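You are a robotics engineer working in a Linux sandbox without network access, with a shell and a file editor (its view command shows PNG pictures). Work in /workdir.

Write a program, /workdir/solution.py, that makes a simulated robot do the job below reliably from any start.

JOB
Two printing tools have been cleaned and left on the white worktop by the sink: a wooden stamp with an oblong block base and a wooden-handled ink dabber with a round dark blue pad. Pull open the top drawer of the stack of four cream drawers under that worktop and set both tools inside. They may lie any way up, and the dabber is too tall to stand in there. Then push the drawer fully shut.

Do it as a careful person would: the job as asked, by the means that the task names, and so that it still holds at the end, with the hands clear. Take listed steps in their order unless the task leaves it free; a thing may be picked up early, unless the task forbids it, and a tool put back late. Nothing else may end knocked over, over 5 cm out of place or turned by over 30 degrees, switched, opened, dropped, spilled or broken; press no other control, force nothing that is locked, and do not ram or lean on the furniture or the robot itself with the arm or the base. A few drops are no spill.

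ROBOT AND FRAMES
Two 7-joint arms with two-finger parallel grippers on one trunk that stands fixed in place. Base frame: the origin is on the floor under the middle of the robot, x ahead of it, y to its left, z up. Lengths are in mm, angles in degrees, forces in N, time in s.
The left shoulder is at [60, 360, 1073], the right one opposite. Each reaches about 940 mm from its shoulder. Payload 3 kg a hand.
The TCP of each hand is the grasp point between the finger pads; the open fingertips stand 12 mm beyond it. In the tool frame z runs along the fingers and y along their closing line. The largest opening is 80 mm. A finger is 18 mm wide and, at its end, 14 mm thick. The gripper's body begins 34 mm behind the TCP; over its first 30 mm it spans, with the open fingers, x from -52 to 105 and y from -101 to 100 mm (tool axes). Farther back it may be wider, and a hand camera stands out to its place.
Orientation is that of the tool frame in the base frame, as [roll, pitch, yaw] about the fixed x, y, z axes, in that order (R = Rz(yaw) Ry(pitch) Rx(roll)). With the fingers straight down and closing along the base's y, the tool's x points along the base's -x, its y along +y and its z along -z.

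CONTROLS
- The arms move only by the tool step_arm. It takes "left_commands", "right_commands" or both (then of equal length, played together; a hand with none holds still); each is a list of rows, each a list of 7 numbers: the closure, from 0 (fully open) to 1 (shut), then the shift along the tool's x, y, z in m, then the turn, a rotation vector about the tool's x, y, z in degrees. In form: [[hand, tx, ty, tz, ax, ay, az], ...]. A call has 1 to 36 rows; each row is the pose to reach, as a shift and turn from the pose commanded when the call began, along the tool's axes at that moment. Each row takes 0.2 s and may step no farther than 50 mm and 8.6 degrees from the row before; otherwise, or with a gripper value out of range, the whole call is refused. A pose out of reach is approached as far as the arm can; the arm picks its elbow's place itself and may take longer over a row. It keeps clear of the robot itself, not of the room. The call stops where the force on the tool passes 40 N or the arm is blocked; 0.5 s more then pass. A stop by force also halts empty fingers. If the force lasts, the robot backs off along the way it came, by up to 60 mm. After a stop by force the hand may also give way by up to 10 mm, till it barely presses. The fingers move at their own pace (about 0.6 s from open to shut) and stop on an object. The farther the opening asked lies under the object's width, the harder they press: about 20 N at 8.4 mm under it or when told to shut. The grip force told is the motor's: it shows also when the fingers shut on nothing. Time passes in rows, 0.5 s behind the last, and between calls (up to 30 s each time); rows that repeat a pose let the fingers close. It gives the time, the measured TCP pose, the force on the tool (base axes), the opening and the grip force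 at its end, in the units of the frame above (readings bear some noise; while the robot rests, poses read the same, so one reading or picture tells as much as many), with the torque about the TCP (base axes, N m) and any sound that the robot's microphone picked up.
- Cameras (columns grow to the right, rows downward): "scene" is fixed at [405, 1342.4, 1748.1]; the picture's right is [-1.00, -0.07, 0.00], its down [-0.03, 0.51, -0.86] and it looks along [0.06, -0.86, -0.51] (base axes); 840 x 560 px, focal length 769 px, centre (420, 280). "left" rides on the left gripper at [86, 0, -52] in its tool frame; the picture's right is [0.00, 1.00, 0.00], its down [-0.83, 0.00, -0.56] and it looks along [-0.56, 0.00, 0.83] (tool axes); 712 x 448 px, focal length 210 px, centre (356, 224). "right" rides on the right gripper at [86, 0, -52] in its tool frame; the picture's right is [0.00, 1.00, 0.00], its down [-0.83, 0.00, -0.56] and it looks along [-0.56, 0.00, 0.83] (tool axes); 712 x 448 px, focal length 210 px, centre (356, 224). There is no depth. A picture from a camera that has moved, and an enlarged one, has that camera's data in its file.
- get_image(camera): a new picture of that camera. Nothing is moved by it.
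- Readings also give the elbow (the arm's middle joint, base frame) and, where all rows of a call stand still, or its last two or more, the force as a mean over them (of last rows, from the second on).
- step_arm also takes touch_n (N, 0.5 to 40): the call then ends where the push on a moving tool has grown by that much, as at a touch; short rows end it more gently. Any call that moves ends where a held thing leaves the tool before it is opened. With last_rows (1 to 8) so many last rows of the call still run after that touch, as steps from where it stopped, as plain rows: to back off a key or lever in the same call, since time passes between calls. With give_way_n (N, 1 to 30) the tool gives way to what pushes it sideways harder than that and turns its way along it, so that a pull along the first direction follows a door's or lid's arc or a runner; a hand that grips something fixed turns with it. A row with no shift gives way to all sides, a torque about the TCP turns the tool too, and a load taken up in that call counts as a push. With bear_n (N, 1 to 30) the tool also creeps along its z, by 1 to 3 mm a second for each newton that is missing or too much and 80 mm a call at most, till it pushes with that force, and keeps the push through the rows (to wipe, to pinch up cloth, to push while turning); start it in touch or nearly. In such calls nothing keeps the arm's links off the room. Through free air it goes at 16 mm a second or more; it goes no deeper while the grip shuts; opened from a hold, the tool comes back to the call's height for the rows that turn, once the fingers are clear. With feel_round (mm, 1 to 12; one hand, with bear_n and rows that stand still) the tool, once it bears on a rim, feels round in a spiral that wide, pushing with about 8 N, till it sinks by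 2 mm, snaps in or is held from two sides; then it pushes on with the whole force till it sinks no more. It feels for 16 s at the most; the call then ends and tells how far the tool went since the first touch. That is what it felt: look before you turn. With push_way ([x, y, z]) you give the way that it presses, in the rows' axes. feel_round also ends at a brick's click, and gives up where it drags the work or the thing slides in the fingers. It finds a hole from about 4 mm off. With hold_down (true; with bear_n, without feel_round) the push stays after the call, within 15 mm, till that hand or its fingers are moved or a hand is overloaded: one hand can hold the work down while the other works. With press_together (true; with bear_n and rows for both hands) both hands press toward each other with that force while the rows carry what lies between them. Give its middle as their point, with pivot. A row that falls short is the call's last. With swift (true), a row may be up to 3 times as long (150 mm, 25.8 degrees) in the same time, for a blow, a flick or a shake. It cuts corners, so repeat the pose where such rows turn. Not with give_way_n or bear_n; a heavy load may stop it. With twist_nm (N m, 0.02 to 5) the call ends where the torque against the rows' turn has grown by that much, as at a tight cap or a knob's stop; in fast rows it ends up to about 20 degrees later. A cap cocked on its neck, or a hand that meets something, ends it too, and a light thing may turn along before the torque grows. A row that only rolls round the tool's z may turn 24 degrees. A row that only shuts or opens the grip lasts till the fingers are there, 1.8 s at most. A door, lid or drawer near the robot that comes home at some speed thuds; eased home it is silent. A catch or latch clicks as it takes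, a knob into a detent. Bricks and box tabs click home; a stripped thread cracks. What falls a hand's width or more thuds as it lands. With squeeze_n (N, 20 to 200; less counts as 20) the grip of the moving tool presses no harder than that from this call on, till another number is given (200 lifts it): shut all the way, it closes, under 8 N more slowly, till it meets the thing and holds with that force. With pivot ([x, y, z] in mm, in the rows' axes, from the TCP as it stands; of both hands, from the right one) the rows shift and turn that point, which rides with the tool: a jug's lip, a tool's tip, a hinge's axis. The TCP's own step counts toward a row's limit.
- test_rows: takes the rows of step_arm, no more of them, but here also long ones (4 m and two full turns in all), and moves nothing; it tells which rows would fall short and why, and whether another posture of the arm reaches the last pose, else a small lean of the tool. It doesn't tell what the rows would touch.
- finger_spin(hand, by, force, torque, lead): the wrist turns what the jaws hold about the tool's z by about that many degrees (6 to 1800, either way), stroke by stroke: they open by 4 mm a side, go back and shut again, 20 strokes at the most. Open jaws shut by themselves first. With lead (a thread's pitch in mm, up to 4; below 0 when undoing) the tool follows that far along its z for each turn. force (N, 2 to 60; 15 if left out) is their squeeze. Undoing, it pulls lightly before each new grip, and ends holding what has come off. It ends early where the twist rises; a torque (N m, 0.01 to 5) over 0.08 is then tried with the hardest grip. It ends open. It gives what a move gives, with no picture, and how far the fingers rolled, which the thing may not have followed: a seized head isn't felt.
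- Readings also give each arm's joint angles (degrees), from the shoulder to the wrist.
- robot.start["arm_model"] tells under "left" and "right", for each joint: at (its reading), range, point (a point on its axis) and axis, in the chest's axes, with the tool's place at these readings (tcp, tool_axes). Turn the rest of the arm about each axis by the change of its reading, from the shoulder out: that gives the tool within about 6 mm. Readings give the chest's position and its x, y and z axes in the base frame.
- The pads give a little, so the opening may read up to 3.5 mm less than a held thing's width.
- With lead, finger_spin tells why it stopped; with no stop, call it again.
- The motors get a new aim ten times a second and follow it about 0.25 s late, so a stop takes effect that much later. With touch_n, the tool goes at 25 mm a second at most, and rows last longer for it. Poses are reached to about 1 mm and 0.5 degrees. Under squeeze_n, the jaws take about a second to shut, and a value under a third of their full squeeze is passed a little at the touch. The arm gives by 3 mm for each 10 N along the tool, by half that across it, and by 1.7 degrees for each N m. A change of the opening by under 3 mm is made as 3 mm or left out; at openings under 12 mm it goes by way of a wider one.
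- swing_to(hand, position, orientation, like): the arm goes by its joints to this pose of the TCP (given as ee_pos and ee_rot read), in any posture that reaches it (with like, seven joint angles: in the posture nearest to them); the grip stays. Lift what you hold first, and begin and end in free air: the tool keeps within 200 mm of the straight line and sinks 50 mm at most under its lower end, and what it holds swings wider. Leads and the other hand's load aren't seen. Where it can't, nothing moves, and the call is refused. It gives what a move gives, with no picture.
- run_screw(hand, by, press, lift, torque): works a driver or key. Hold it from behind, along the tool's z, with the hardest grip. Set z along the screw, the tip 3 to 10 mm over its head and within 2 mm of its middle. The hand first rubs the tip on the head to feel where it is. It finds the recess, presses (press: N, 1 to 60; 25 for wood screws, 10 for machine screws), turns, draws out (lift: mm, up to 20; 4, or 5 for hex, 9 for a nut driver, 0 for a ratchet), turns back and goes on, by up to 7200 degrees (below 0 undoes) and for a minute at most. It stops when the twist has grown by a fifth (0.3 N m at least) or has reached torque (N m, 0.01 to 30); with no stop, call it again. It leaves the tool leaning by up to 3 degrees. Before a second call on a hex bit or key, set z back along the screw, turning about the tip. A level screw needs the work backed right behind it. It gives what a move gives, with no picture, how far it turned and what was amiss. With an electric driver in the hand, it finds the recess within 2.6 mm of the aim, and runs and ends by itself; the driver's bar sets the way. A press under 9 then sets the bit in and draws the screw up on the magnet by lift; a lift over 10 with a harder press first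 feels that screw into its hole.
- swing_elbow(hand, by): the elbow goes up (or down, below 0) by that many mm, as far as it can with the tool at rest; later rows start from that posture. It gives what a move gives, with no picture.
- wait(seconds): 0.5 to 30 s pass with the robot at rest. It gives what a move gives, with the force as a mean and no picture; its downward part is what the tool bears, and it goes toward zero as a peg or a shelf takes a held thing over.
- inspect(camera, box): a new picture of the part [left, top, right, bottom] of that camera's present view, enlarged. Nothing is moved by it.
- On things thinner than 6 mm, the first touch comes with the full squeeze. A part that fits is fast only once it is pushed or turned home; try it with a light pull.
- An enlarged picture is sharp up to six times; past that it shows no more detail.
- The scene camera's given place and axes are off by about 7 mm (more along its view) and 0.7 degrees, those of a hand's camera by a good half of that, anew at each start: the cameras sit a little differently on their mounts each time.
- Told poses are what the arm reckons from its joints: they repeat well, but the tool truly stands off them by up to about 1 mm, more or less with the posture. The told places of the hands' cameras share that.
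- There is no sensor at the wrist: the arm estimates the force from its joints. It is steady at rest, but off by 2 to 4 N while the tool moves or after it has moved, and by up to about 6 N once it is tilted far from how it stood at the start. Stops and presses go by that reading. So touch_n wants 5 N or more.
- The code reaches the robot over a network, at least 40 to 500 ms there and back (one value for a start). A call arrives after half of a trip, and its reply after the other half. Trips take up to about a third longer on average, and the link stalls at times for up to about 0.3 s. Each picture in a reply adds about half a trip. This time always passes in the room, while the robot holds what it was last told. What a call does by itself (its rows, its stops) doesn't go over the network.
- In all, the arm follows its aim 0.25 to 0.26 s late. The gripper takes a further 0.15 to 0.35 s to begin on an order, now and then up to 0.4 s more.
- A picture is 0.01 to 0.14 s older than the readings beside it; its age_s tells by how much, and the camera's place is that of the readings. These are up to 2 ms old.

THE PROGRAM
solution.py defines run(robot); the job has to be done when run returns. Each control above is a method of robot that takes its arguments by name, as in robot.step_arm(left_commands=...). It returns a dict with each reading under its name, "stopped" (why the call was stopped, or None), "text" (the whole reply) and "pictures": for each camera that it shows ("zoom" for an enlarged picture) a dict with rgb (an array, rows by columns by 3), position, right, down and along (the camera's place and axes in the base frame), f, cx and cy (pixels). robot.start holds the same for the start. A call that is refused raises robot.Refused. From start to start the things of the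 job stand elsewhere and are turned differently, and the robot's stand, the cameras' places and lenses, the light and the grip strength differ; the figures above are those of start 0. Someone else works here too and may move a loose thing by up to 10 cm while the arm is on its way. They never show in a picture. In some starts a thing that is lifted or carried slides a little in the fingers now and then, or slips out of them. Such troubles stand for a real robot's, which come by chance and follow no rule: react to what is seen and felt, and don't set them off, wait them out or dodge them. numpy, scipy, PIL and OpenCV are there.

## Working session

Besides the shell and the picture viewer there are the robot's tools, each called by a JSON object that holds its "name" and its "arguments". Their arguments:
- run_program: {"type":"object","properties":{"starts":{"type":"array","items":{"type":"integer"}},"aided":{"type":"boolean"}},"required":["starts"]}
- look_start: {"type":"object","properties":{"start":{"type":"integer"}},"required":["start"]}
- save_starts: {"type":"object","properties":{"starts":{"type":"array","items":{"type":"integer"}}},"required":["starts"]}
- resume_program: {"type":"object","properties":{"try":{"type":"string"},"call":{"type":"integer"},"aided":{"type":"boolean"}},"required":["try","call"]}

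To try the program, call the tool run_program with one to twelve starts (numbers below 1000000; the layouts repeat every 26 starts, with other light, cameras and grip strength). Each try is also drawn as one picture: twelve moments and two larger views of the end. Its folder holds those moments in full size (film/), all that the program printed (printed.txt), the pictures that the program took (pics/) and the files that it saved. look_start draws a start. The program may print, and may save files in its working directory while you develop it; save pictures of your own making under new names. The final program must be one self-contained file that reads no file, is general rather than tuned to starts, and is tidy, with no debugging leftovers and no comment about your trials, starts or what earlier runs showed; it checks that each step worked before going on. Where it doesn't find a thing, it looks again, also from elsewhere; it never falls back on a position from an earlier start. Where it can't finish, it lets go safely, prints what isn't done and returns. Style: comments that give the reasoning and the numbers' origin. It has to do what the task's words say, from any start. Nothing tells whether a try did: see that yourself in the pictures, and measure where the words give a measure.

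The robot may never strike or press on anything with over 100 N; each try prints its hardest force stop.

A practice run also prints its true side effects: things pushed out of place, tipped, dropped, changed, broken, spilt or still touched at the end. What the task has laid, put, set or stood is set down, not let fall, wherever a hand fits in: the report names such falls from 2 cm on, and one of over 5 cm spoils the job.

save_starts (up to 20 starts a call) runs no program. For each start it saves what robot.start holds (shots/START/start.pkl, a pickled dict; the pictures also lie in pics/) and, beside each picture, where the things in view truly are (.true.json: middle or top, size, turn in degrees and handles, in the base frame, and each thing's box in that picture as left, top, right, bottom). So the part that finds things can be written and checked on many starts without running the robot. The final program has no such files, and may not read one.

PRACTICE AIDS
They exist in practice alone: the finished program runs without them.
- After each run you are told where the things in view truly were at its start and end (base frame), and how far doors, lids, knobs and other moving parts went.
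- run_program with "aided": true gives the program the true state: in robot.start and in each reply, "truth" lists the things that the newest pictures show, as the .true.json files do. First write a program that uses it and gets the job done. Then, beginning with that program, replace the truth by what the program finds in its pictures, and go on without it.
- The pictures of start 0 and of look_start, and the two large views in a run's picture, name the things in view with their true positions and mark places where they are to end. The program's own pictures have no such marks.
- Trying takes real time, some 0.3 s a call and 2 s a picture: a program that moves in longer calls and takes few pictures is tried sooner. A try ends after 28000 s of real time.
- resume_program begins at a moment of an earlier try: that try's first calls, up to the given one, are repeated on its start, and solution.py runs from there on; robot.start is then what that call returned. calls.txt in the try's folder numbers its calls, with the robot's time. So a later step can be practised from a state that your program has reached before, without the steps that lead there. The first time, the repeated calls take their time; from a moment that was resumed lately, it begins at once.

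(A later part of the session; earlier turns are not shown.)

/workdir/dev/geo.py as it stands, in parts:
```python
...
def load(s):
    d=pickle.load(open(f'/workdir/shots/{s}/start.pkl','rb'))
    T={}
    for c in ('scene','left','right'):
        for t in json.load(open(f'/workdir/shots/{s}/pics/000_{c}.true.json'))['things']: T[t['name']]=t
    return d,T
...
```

```bash
cd /workdir && cat runs/019_start18/log.txt | cut -c1-260
```

```text
  #1 60.1 step_arm r c[ -28.2  200.5 1119.9] F[0.5, 0.8, -0.5] gap 80.1 q[-7, -16, 28, 127, 8, 68, 61] 
  #2 62.1 step_arm r c[ -28.2  200.4 1120. ] F[0.5, 0.6, -0.7] gap 0.0 q[-7, -16, 28, 127, 8, 68, 61] 
  #3 65.5 step_arm r c[-28.2 200.5 896.8] F[-0.2, 2.7, -0.9] gap 0.0 q[-7, 5, 30, 142, -4, 33, 71] 
  #4 69.3 step_arm r c[-10.7 200.1 897.5] F[-0.2, 1.0, -1.4] gap 0.0 q[-8, 6, 29, 141, -5, 33, 70] {'touch_n': 7} stopped in row 16 (right hand): the force on the tool changed by as much as was asked; the commanded pose now lies on the row's line, as far along
  #5 73.0 step_arm r c[ -28.6  200.  1118.9] F[-0.3, 2.0, -0.7] gap 0.0 q[-5, -16, 26, 127, 7, 67, 62] 
  #6 75.1 step_arm r c[ -28.6  200.  1119. ] F[-0.4, 2.0, -0.7] gap 79.8 q[-5, -16, 26, 127, 7, 67, 62] 
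!! edge [ 374.2 -336.2    0. ] 95.72708368508614
  #7 76.7 swing_to r c[  16.3   72.7 1216.9] F[0.6, 1.5, 0.5] gap 79.8 q[-3, -32, 11, 128, 2, 83, 29] 
  #8 78.5 swing_to r c[  13.5  -76.9 1280.2] F[0.9, 1.0, -0.4] gap 79.8 q[-1, -48, -3, 129, -2, 99, -4] 
> plan_setting 0.0s None
> plan_setting 0.0s None
> plan_setting 0.0s None
> plan_setting 0.1s (9, '[ 242.6 -139.6 1031. ] head 165 tilt -15', '[-26.9 290.  936.4] head -180 tilt -26', '[-16.8 160.  861.8] head -180 tilt -28')
> plan_pick 5.2s (69, 'right', 'ink dabber', '[ 242.6 -139.6  996. ] head 165 tilt -15')
  #9 88.5 step_arm r c[ 217.  -132.3 1092. ] F[0.0, 1.5, 0.0] gap 79.8 q[23, -39, -46, 143, -43, 61, -117] 
  #10 get_image right
> find1 ink dabber z910: c[ 244.8 -143.9  957.5] up True m 0.79 err [ 0.3 -1.1  0.5] tilt 0
  #11 91.5 step_arm r c[ 244.6 -143.2  995.3] F[-1.0, 2.6, -0.8] gap 79.8 q[28, -27, -61, 147, -48, 42, -116] 
  #12 get_image right
> find2 ink dabber z910: c[187.2  98.2 927.1] up False m 0.63 err [230.9 204.8 -29.9] tilt 0
!! Looking again: the ink dabber is no longer as it was seen.
  #13 test_rows right every row is in reach
  #14 94.5 step_arm r c[ 244.8 -144.  1119.2] F[-0.2, 1.8, -0.7] gap 79.8 q[24, -37, -47, 137, -41, 63, -121] 
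  #15 100.3 step_arm r c[  99.8   30.4 1169.5] F[0.4, 3.0, -1.1] gap 79.8 q[4, -29, -5, 134, -6, 72, 46] 
  #16 get_image right
> find3 ink dabber z910: c[ 167.6 -204.6  957.5] up True m 0.84 err [2.7 4.7 0.5] tilt 0
  #17 102.4 swing_to r c[  64.1  -21.4 1230. ] F[-1.3, 0.6, 0.0] gap 79.8 q[0, -39, -4, 131, -4, 85, 20] 
  #18 103.9 swing_to r c[  14.   -76.4 1279.9] F[0.5, 1.0, -0.2] gap 79.8 q[-1, -48, -3, 129, -2, 99, -4] 
> plan_setting 0.0s (8, '[ 167.5 -204.6 1031. ] head 150 tilt -15', '[-26.9 290.  936.4] head -180 tilt -26', '[-16.8 160.  861.8] head -180 tilt -28')
> plan_pick 5.0s (66, 'right', 'ink dabber', '[ 167.6 -204.6  996. ] head 150 tilt -15')
  #19 113.3 step_arm r c[ 143.5 -192.2 1091.9] F[-0.6, 0.7, -0.9] gap 79.8 q[16, -57, -40, 153, -48, 75, -102] 
  #20 get_image right
> find4 ink dabber z910: c[ 170.  -209.8  957.5] up True m 0.79 err [ 0.8 -0.7  0.5] tilt 0
  #21 116.2 step_arm r c[ 168.3 -211.2  995.6] F[1.7, 1.3, 0.9] gap 79.8 q[16, -49, -55, 159, -60, 59, -99] 
  #22 get_image right
> find5 ink dabber z910: c[ 169.3 -208.9  957.5] up True m 0.84 err [0.9 0.4 0.5] tilt 0
  #23 117.9 step_arm r c[ 167.7 -209.9  995.2] F[1.2, 1.4, 1.3] gap 79.8 q[16, -49, -55, 159, -60, 59, -99] 
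  #24 120.0 step_arm r c[ 167.5 -209.9  995.2] F[1.1, 1.5, 1.4] gap 25.2 q[16, -49, -55, 159, -60, 59, -99]  INHAND [-8.5  0.  36.2] tilt 1
> plan_setting 0.1s (7, '[ 167.9 -209.9 1031. ] head 150 tilt -15', '[-28.2 289.7 935.3] head -180 tilt -26', '[-18.1 159.7 860.7] head -180 tilt -28')
  #25 121.5 step_arm r c[ 165.6 -210.8 1030.8] F[0.4, 0.9, -0.5] gap 25.2 q[15, -53, -50, 156, -56, 65, -101]  INHAND [-8.7 -1.  36.8] tilt 1
  #26 129.6 step_arm r c[-62.8 289.4 935. ] F[-1.0, 1.3, -0.8] gap 25.2 q[54, 11, -20, 128, -33, 41, -73]  INHAND [-8.4 -0.7 37. ] tilt 11
  #27 130.8 step_arm r c[-27.6 289.  934.9] F[-0.7, 0.7, -2.0] gap 25.2 q[55, 12, -24, 128, -32, 39, -77]  INHAND [-8.9 -0.4 36.7] tilt 11
  #28 138.8 step_arm r c[-33.2 159.6 932.4] F[0.4, 1.1, -0.6] gap 25.2 q[52, -7, -24, 150, -56, 40, -60] {'touch_n': 15} INHAND [-9.5 -1.  36.8] tilt 17
  #29 144.8 step_arm r c[-18.7 159.4 860.5] F[-0.5, 1.1, -1.2] gap 25.2 q[47, 6, -24, 149, -60, 26, -56] {'touch_n': 15} INHAND [-8.4 -0.4 36.9] tilt 14
  #30 146.5 step_arm r c[-18.4 155.9 860.7] F[-8.2, -5.8, 1.5] gap 48.2 q[47, 6, -24, 149, -60, 27, -56]  INHAND [-1.7 -5.6 50.8] tilt 0
  #31 153.2 step_arm r c[-37.6 100.2 904.5] F[-0.2, 1.4, -1.1] gap 50.4 q[52, -11, -26, 160, -69, 40, -50] 
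  #32 test_rows right every row is in reach
  #33 156.6 step_arm r c[ -36.4   99.7 1119.8] F[-0.8, 0.9, -1.9] gap 50.4 q[55, -39, -18, 149, -49, 72, -77] 
  #34 158.3 step_arm r c[ -36.4   99.7 1119.7] F[-0.8, 0.9, -2.0] gap 80.1 q[55, -39, -18, 149, -49, 72, -77] 
  #35 160.2 step_arm r c[-142.2   90.2 1040.1] F[1.2, 0.8, -0.1] gap 80.1 q[65, -42, -30, 157, -22, 62, -82] 
  #36 get_image right
> find6 ink dabber z768: None 
  #37 161.9 step_arm r c[-142.   160.7 1040. ] F[-0.3, 2.0, -0.2] gap 80.1 q[71, -27, -34, 146, -17, 58, -84] 
  #38 get_image right
> find7 ink dabber z768: None 
  #39 test_rows right every row is in reach
  #40 164.6 step_arm r c[-141.6  160.5 1120.2] F[-0.1, 0.3, -0.6] gap 80.1 q[72, -32, -31, 138, -16, 71, -84] 
  #41 166.5 swing_to r c[ -14.1   53.4 1208.7] F[0.9, 0.6, -0.9] gap 80.1 q[34, -39, -16, 133, -9, 85, -44] 
  #42 168.4 swing_to r c[  13.5  -76.1 1279.9] F[-2.0, 2.1, -1.2] gap 80.1 q[-1, -48, -3, 129, -2, 98, -4] 
  #43 173.4 step_arm l c[  39.4  169.6 1169.4] F[-2.0, 0.2, 2.3] gap 79.8 q[48, 31, 7, 64, -6, 69, 10] 
  #44 get_image left
> find8 ink dabber z910: None 
  #45 176.0 swing_to l c[-221.8  427.5 1317.9] F[-0.1, 0.5, 0.9] gap 79.8 q[33, -10, -1, 96, -9, 86, 10] 
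  #46 178.1 swing_to l c[-552.2  489.  1279.8] F[2.4, 0.4, 1.5] gap 79.8 q[24, -52, -17, 128, -13, 101, 10] 
> plan_setting 0.0s None
> plan_setting 0.0s (7, '[ 198.3  124.  1006.3] head 83 tilt -15', '[-22.1 290.  911.9] head -180 tilt -26', '[-15.3  90.  862.3] head -180 tilt -32')
> plan_pick 2.7s (42, 'right', 'stamp', '[198.8 124.4 971. ] head 83 tilt -15')
  #47 184.2 step_arm r c[ 202.   148.5 1066.4] F[0.0, 0.7, -0.3] gap 80.1 q[5, 10, -4, 104, -8, 78, -33] 
  #48 get_image right
> find9 stamp z910: c[197.2 120.7 945. ] up True m 0.90 err [-0.1  0.5  0. ] tilt 0
  #49 187.2 step_arm r c[197.1 119.1 969.5] F[0.4, 2.1, -1.3] gap 80.1 q[4, 11, -5, 117, -9, 63, -33] 
  #50 get_image right
> find10 stamp z910: c[197.5 121.5 945. ] up True m 0.90 err [0.7 0.9 0. ] tilt 0
  #51 188.8 step_arm r c[197.1 120.2 969.3] F[0.1, 1.8, -1.1] gap 80.1 q[4, 11, -5, 117, -9, 63, -33] 
  #52 191.1 step_arm r c[197.2 120.2 969.4] F[-0.1, 1.6, -0.8] gap 22.7 q[4, 11, -5, 117, -9, 63, -33]  INHAND [-6.7 -0.5 23.5] tilt 0
> plan_setting 0.0s (8, '[ 197.5  119.9 1004.4] head 83 tilt -15', '[-20.3 289.8 910.6] head -180 tilt -26', '[-13.3  89.8 861.3] head -180 tilt -32')
  #53 192.7 step_arm r c[ 196.8  118.5 1002.9] F[1.7, 0.9, -1.7] gap 22.7 q[4, 9, -5, 115, -9, 67, -34]  INHAND [-6.  -0.3 23.1] tilt 0
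  #54 198.8 step_arm r c[-20.8 288.3 909.1] F[-0.4, 1.5, -2.0] gap 22.7 q[20, 14, 10, 127, -44, 40, -69]  INHAND [-6.2 -0.3 23.8] tilt 11
  #55 206.7 step_arm r c[-20.4 146.7 909.4] F[-0.8, 0.9, -1.0] gap 22.7 q[15, -4, 7, 152, -49, 31, -68] {'touch_n': 15} INHAND [-6.6 -0.5 23.9] tilt 11
  #56 214.5 step_arm r c[-15.6  88.  868.2] F[-0.1, 0.6, 0.6] gap 22.7 q[9, -3, 10, 159, -77, 31, -44] {'touch_n': 15} INHAND [-5.7  0.3 23. ] tilt 21
  #57 215.7 step_arm r c[-13.2  88.6 861.3] F[2.0, 1.0, 2.1] gap 22.7 q[8, -1, 9, 159, -76, 28, -46] {'touch_n': 15} INHAND [ -6.9 -72.2  49.9] tilt 0 INHAND [-5.4  0.1 24. ] tilt 18
  #58 217.4 step_arm r c[-13.5  88.6 860.6] F[2.0, 1.3, 2.2] gap 49.6 q[8, -1, 9, 159, -75, 28, -46]  INHAND [ -7.2 -72.2  48.7] tilt 0 INHAND [-24.2  -0.8  53.9] tilt 0
  #59 220.4 step_arm r c[-40.   88.4 903.3] F[-0.7, 2.0, -1.5] gap 49.8 q[12, -12, 11, 163, -59, 31, -57] 
  #60 test_rows right every row is in reach
  #61 223.8 step_arm r c[ -40.2   88.8 1119.6] F[-1.2, 0.5, -1.5] gap 49.8 q[25, -40, 5, 152, -31, 62, -91] 
  #62 225.6 step_arm r c[ -40.1   88.8 1119.5] F[-1.2, 0.5, -1.4] gap 79.8 q[25, -40, 5, 152, -31, 62, -91] 
  #63 227.6 step_arm r c[-142.4   89.3 1039.8] F[-0.8, 1.4, -0.3] gap 79.8 q[38, -37, -4, 158, -3, 59, -98] 
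  #64 get_image right
> find11 stamp z768: c[ 24.1  89.8 803. ] up True m 0.54 err [ 22.8 -21.8   1. ] tilt 0
> find12 ink dabber z768: c[ 34.8  82.5 785.1] up False m 0.54 err [-33.9 -76.4 -29.9] tilt 0
  #65 test_rows right every row is in reach
  #66 230.4 step_arm r c[-142.4   89.5 1119.8] F[-1.0, 2.1, -0.8] gap 79.8 q[38, -40, -4, 148, -2, 72, -98] 
  #67 232.3 swing_to r c[ -39.1   27.4 1202.6] F[-1.3, 0.7, -1.6] gap 79.8 q[18, -44, -3, 139, -2, 85, -51] 
  #68 234.3 swing_to r c[  13.9  -76.3 1279.6] F[0.9, 1.2, -0.7] gap 79.8 q[-1, -48, -3, 129, -2, 99, -4] 
> plan_slides 0.8s (5, 16, 'left', (0, 0, 30), array([  47.2,   -1.5,   14.5,  127.2, -108.2,   14.8,   27.7]), 0)
  #69 237.2 step_arm l c[-552.1  489.  1279.9] F[1.1, 1.7, 0.8] gap 34.4 q[24, -52, -16, 128, -13, 101, 10] 
  #70 239.4 swing_to l c[-251.4  471.8 1300.1] F[-2.0, 1.3, -0.3] gap 34.4 q[34, -26, 0, 127, -60, 58, 18] 
  #71 241.5 swing_to l c[-140.3   65.1 1095.1] F[-0.1, 3.5, 1.1] gap 34.4 q[44, -1, 17, 127, -108, 15, 27] 
  #72 245.2 step_arm l c[-145.    -0.9  831.8] F[-0.5, -0.4, 1.2] gap 34.4 q[54, 32, 20, 121, -137, 43, 60] 
  #73 248.6 step_arm l c[-96.9  -1.  804.9] F[-0.2, -0.6, 1.8] gap 34.4 q[53, 41, 18, 111, -139, 41, 57] {'touch_n': 10}
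  #74 249.9 step_arm l c[-95.5  -1.1 806.8] F[-0.6, -0.7, 1.0] gap 11.8 q[53, 40, 18, 111, -139, 41, 57]  stopped in row 1 (left hand): the force on the tool passed its limit at 40 N (the readings are from after the stop); the commanded pose is now the measure
  #75 251.6 step_arm l c[-95.7  -1.1 806.7] F[-0.5, -0.5, 1.1] gap 33.6 q[53, 40, 18, 111, -139, 41, 58] 
  #76 256.3 step_arm l c[-141.4   65.6 1094.5] F[-1.1, 0.8, -0.2] gap 33.6 q[43, -1, 18, 127, -109, 15, 28] 
!! At the drawer: the left hand stopped early (stopped in row 1 (left hand): the force on the tool passed its limit at 40 N (the readings are from after the stop); the commanded pose is now the measured one).
  #77 test_rows left every row is in reach
  #78 257.8 step_arm l c[-141.8   65.4 1119.8] F[-1.2, 0.7, 0.0] gap 33.6 q[42, -4, 18, 127, -102, 13, 21] 
  #79 259.7 swing_to l c[-256.9  465.2 1308. ] F[-3.0, 3.1, -1.2] gap 33.6 q[31, -28, 2, 128, -56, 56, 15] 
  #80 261.8 swing_to l c[-552.3  488.9 1279.6] F[1.6, -0.1, 0.5] gap 33.6 q[24, -52, -17, 128, -13, 101, 10] 
  #81 263.7 step_arm l c[-552.1  488.8 1279.7] F[1.4, -0.2, 0.6] gap 79.8 q[24, -52, -17, 128, -13, 101, 10] 
> plan_slides 0.9s (5, 16, 'left', (0, 0, 30), array([  47.2,   -1.5,   14.5,  127.2, -108.2,   14.8,   27.7]), 0)
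  #82 266.5 step_arm l c[-552.1  488.8 1279.7] F[1.5, -0.3, 0.6] gap 34.2 q[24, -52, -17, 128, -13, 101, 10] 
  #83 268.6 swing_to l c[-252.6  455.2 1270.7] F[-0.9, 4.3, 1.2] gap 34.2 q[34, -27, 0, 129, -47, 56, 5] 
  #84 270.5 swing_to l c[-140.4   64.5 1094.7] F[-3.1, 1.3, 1.0] gap 34.2 q[44, -1, 16, 128, -81, 12, 1] 
  #85 274.2 step_arm l c[-143.9   -0.4  832.2] F[-0.6, 1.2, -1.0] gap 34.2 q[54, 32, 19, 121, -137, 43, 60] 
  #86 277.7 step_arm l c[-95.6  -0.  804.7] F[-0.8, 1.9, 1.7] gap 34.2 q[53, 41, 18, 111, -139, 41, 58] {'touch_n': 10}
  #87 279.4 step_arm l c[-94.9  -0.4 806.4] F[0.0, 0.6, 3.9] gap 11.8 q[53, 40, 18, 111, -139, 41, 57] 
  #88 282.5 step_arm l c[-57.2  -0.4 805.7] F[-1.9, 6.3, 4.4] gap 11.8 q[54, 45, 17, 105, -145, 47, 60] {'touch_n': 25}
  #89 285.5 step_arm l c[-30.8  -0.4 804.8] F[-2.4, 5.6, 3.0] gap 11.8 q[55, 49, 16, 102, -150, 53, 64] {'touch_n': 15} stopped in row 12 (left hand): the force on the tool changed by as much as was asked; the commanded pose now lies on the row's line, as far 
  #90 287.2 step_arm l c[-30.   -0.5 804.8] F[-1.9, 3.0, 1.5] gap 33.6 q[55, 49, 16, 102, -150, 54, 64] 
  #91 292.1 step_arm l c[-142.1   65.1 1094.9] F[-1.2, -3.1, 2.4] gap 33.6 q[45, -2, 14, 129, -83, 12, 3] 
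  #92 test_rows left every row is in reach
  #93 293.6 step_arm l c[-141.6   65.1 1119.8] F[-1.9, -1.3, 3.1] gap 33.6 q[46, -4, 14, 129, -74, 12, -5] 
  #94 295.6 swing_to l c[-258.2  446.6 1275.4] F[-2.2, 2.4, 0.2] gap 33.6 q[35, -28, -1, 129, -43, 57, 2] 
  #95 297.6 swing_to l c[-551.9  489.  1279.7] F[0.6, -0.7, 2.4] gap 33.6 q[24, -52, -17, 128, -13, 101, 11] 
  #96 299.7 step_arm l c[-552.   488.9 1279.9] F[0.3, -0.7, 2.2] gap 80.1 q[24, -51, -17, 128, -13, 102, 10] 
> plan_slides 0.7s (4, 17, 'left', (0, 0, 30), array([  49.4,   -1.5,   12.4,  127.3, -107.7,   15. ,   27.2]), 0)
  #97 302.3 step_arm l c[-552.   488.9 1279.9] F[0.2, -0.7, 2.2] gap 33.9 q[24, -51, -17, 128, -13, 102, 10] 
  #98 304.2 swing_to l c[-242.5  439.7 1296. ] F[0.7, 3.1, 1.2] gap 33.9 q[19, -25, 17, 127, -57, 60, 16] 
  #99 306.3 swing_to l c[-139.8   25.  1095.1] F[-2.4, -0.1, 0.5] gap 33.9 q[21, 0, 45, 125, -102, 19, 24] 
  #100 310.0 step_arm l c[-84.8 -39.2 819.6] F[0.4, 1.6, 2.0] gap 33.9 q[38, 52, 40, 111, -151, 64, 50] 
  #101 313.5 step_arm l c[-32.6 -39.3 804.4] F[-1.4, 0.9, 1.5] gap 33.9 q[39, 59, 38, 99, -153, 59, 46] {'touch_n': 10}
  #102 315.2 step_arm l c[-31.8 -39.4 805.5] F[-0.6, 0.5, 3.7] gap 11.8 q[39, 59, 38, 99, -153, 59, 46] 
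  #103 317.1 step_arm l c[-30.8 -39.6 805. ] F[-3.1, 2.9, 2.6] gap 11.8 q[40, 59, 38, 99, -155, 61, 48] {'touch_n': 25} stopped in row 6 (left hand): the force on the tool changed by as much as was asked; the commanded pose now lies on the row's line, as far a
  #104 318.8 step_arm l c[-29.8 -38.8 804.2] F[-1.9, 0.6, 2.1] gap 33.6 q[40, 59, 37, 99, -155, 61, 48] 
  #105 323.8 step_arm l c[-140.3   24.6 1094.2] F[-0.8, 0.2, 0.8] gap 33.6 q[17, 0, 49, 125, -103, 20, 24] 
  #106 test_rows left every row is in reach
  #107 325.2 step_arm l c[-140.5   24.6 1118.8] F[-0.2, -1.1, 1.4] gap 33.6 q[17, -2, 49, 125, -96, 17, 18] 
  #108 327.3 swing_to l c[-246.6  433.5 1307.5] F[-2.8, 1.7, -0.3] gap 33.6 q[20, -27, 16, 127, -54, 59, 14] 
  #109 329.3 swing_to l c[-552.4  488.6 1279.5] F[0.7, -2.0, 1.3] gap 33.6 q[24, -52, -17, 128, -13, 101, 10] 
  #110 331.3 step_arm l c[-552.3  488.6 1279.6] F[0.5, -1.8, 1.3] gap 79.8 q[24, -52, -17, 128, -13, 101, 10] 
!! Traceback (most recent call last):
  File "solution.py", line 1322, in run
    try: _run(_SPY)
         ~~~~^^^^^^
  File "solution.py", line 1339, in _run
    job.leave(); print(job.undone())
    ~~~~~~~~~^^
  File "solution.py", line 1235, in leave
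    self.shut_drawer()
    ~~~~~~~~~~~~~~~~^^
  File "solution.py", line 1013, in shut_drawer
    self.work_drawer([0], lambda: self.drawer_shut)
    ~~~~~~~~~~~~~~~~^^^^^^^^^^^^^^^^^^^^^^^^^^^^^^^
  File "solution.py", line 973, in work_drawer
    raise Trouble(f"the drawer stays {self.opening:.0f} mm out")
<run_path>.Trouble: the drawer stays 31 mm out
```

View /workdir/runs/019_start18/film.png

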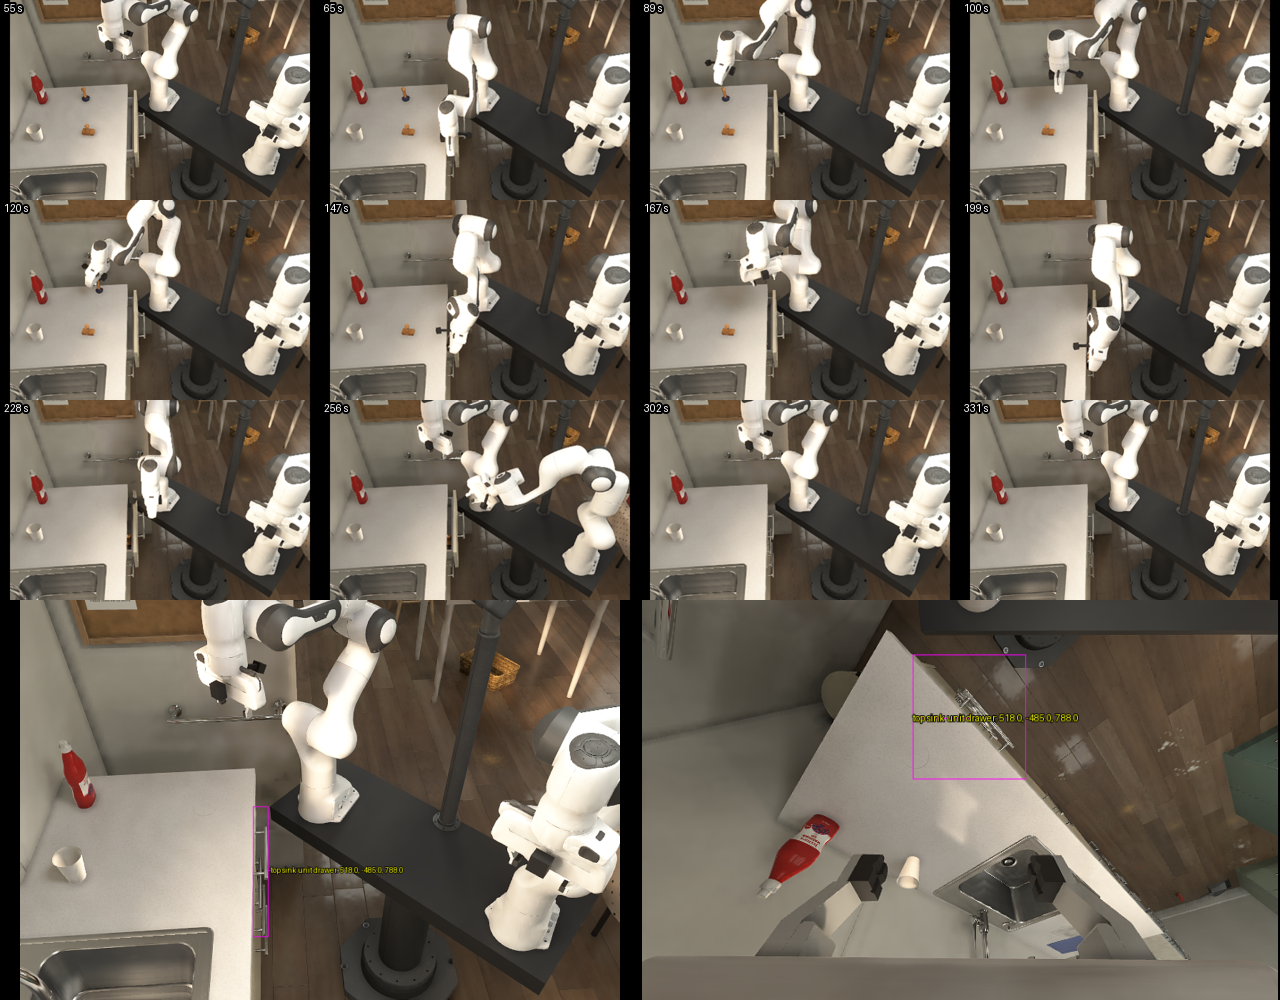

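```bash
cd /workdir && ls runs/019_start18/ runs/019_start18/pics | head -60; cat > /tmp/v.py <<'E'
import pickle, numpy as np, cv2, sys
ims=[pickle.load(open(f'/workdir/runs/019_start18/ft{k:02d}.pkl','rb'))['views'][0]['rgb'] for k in (2,6,7,11)]
cv2.imwrite('/tmp/v.png', np.vstack([np.hstack(ims[:2]),np.hstack(ims[2:])])[...,::-1])
E
python /tmp/v.py
```

```text
runs/019_start18/:
calls.txt
film
film.png
ft01.pkl
ft02.pkl
ft03.pkl
ft04.pkl
ft05.pkl
ft06.pkl
ft07.pkl
ft08.pkl
ft09.pkl
ft10.pkl
ft11.pkl
ft12.pkl
log.txt
pics
printed.txt
solution.py

runs/019_start18/pics:
044_right.json
044_right.png
046_right.json
046_right.png
052_right.json
052_right.png
057_right.json
057_right.png
059_right.json
059_right.png
078_right.json
078_right.png
080_right.json
080_right.png
087_left.json
087_left.png
092_right.json
092_right.png
095_right.json
095_right.png
112_right.json
112_right.png
```

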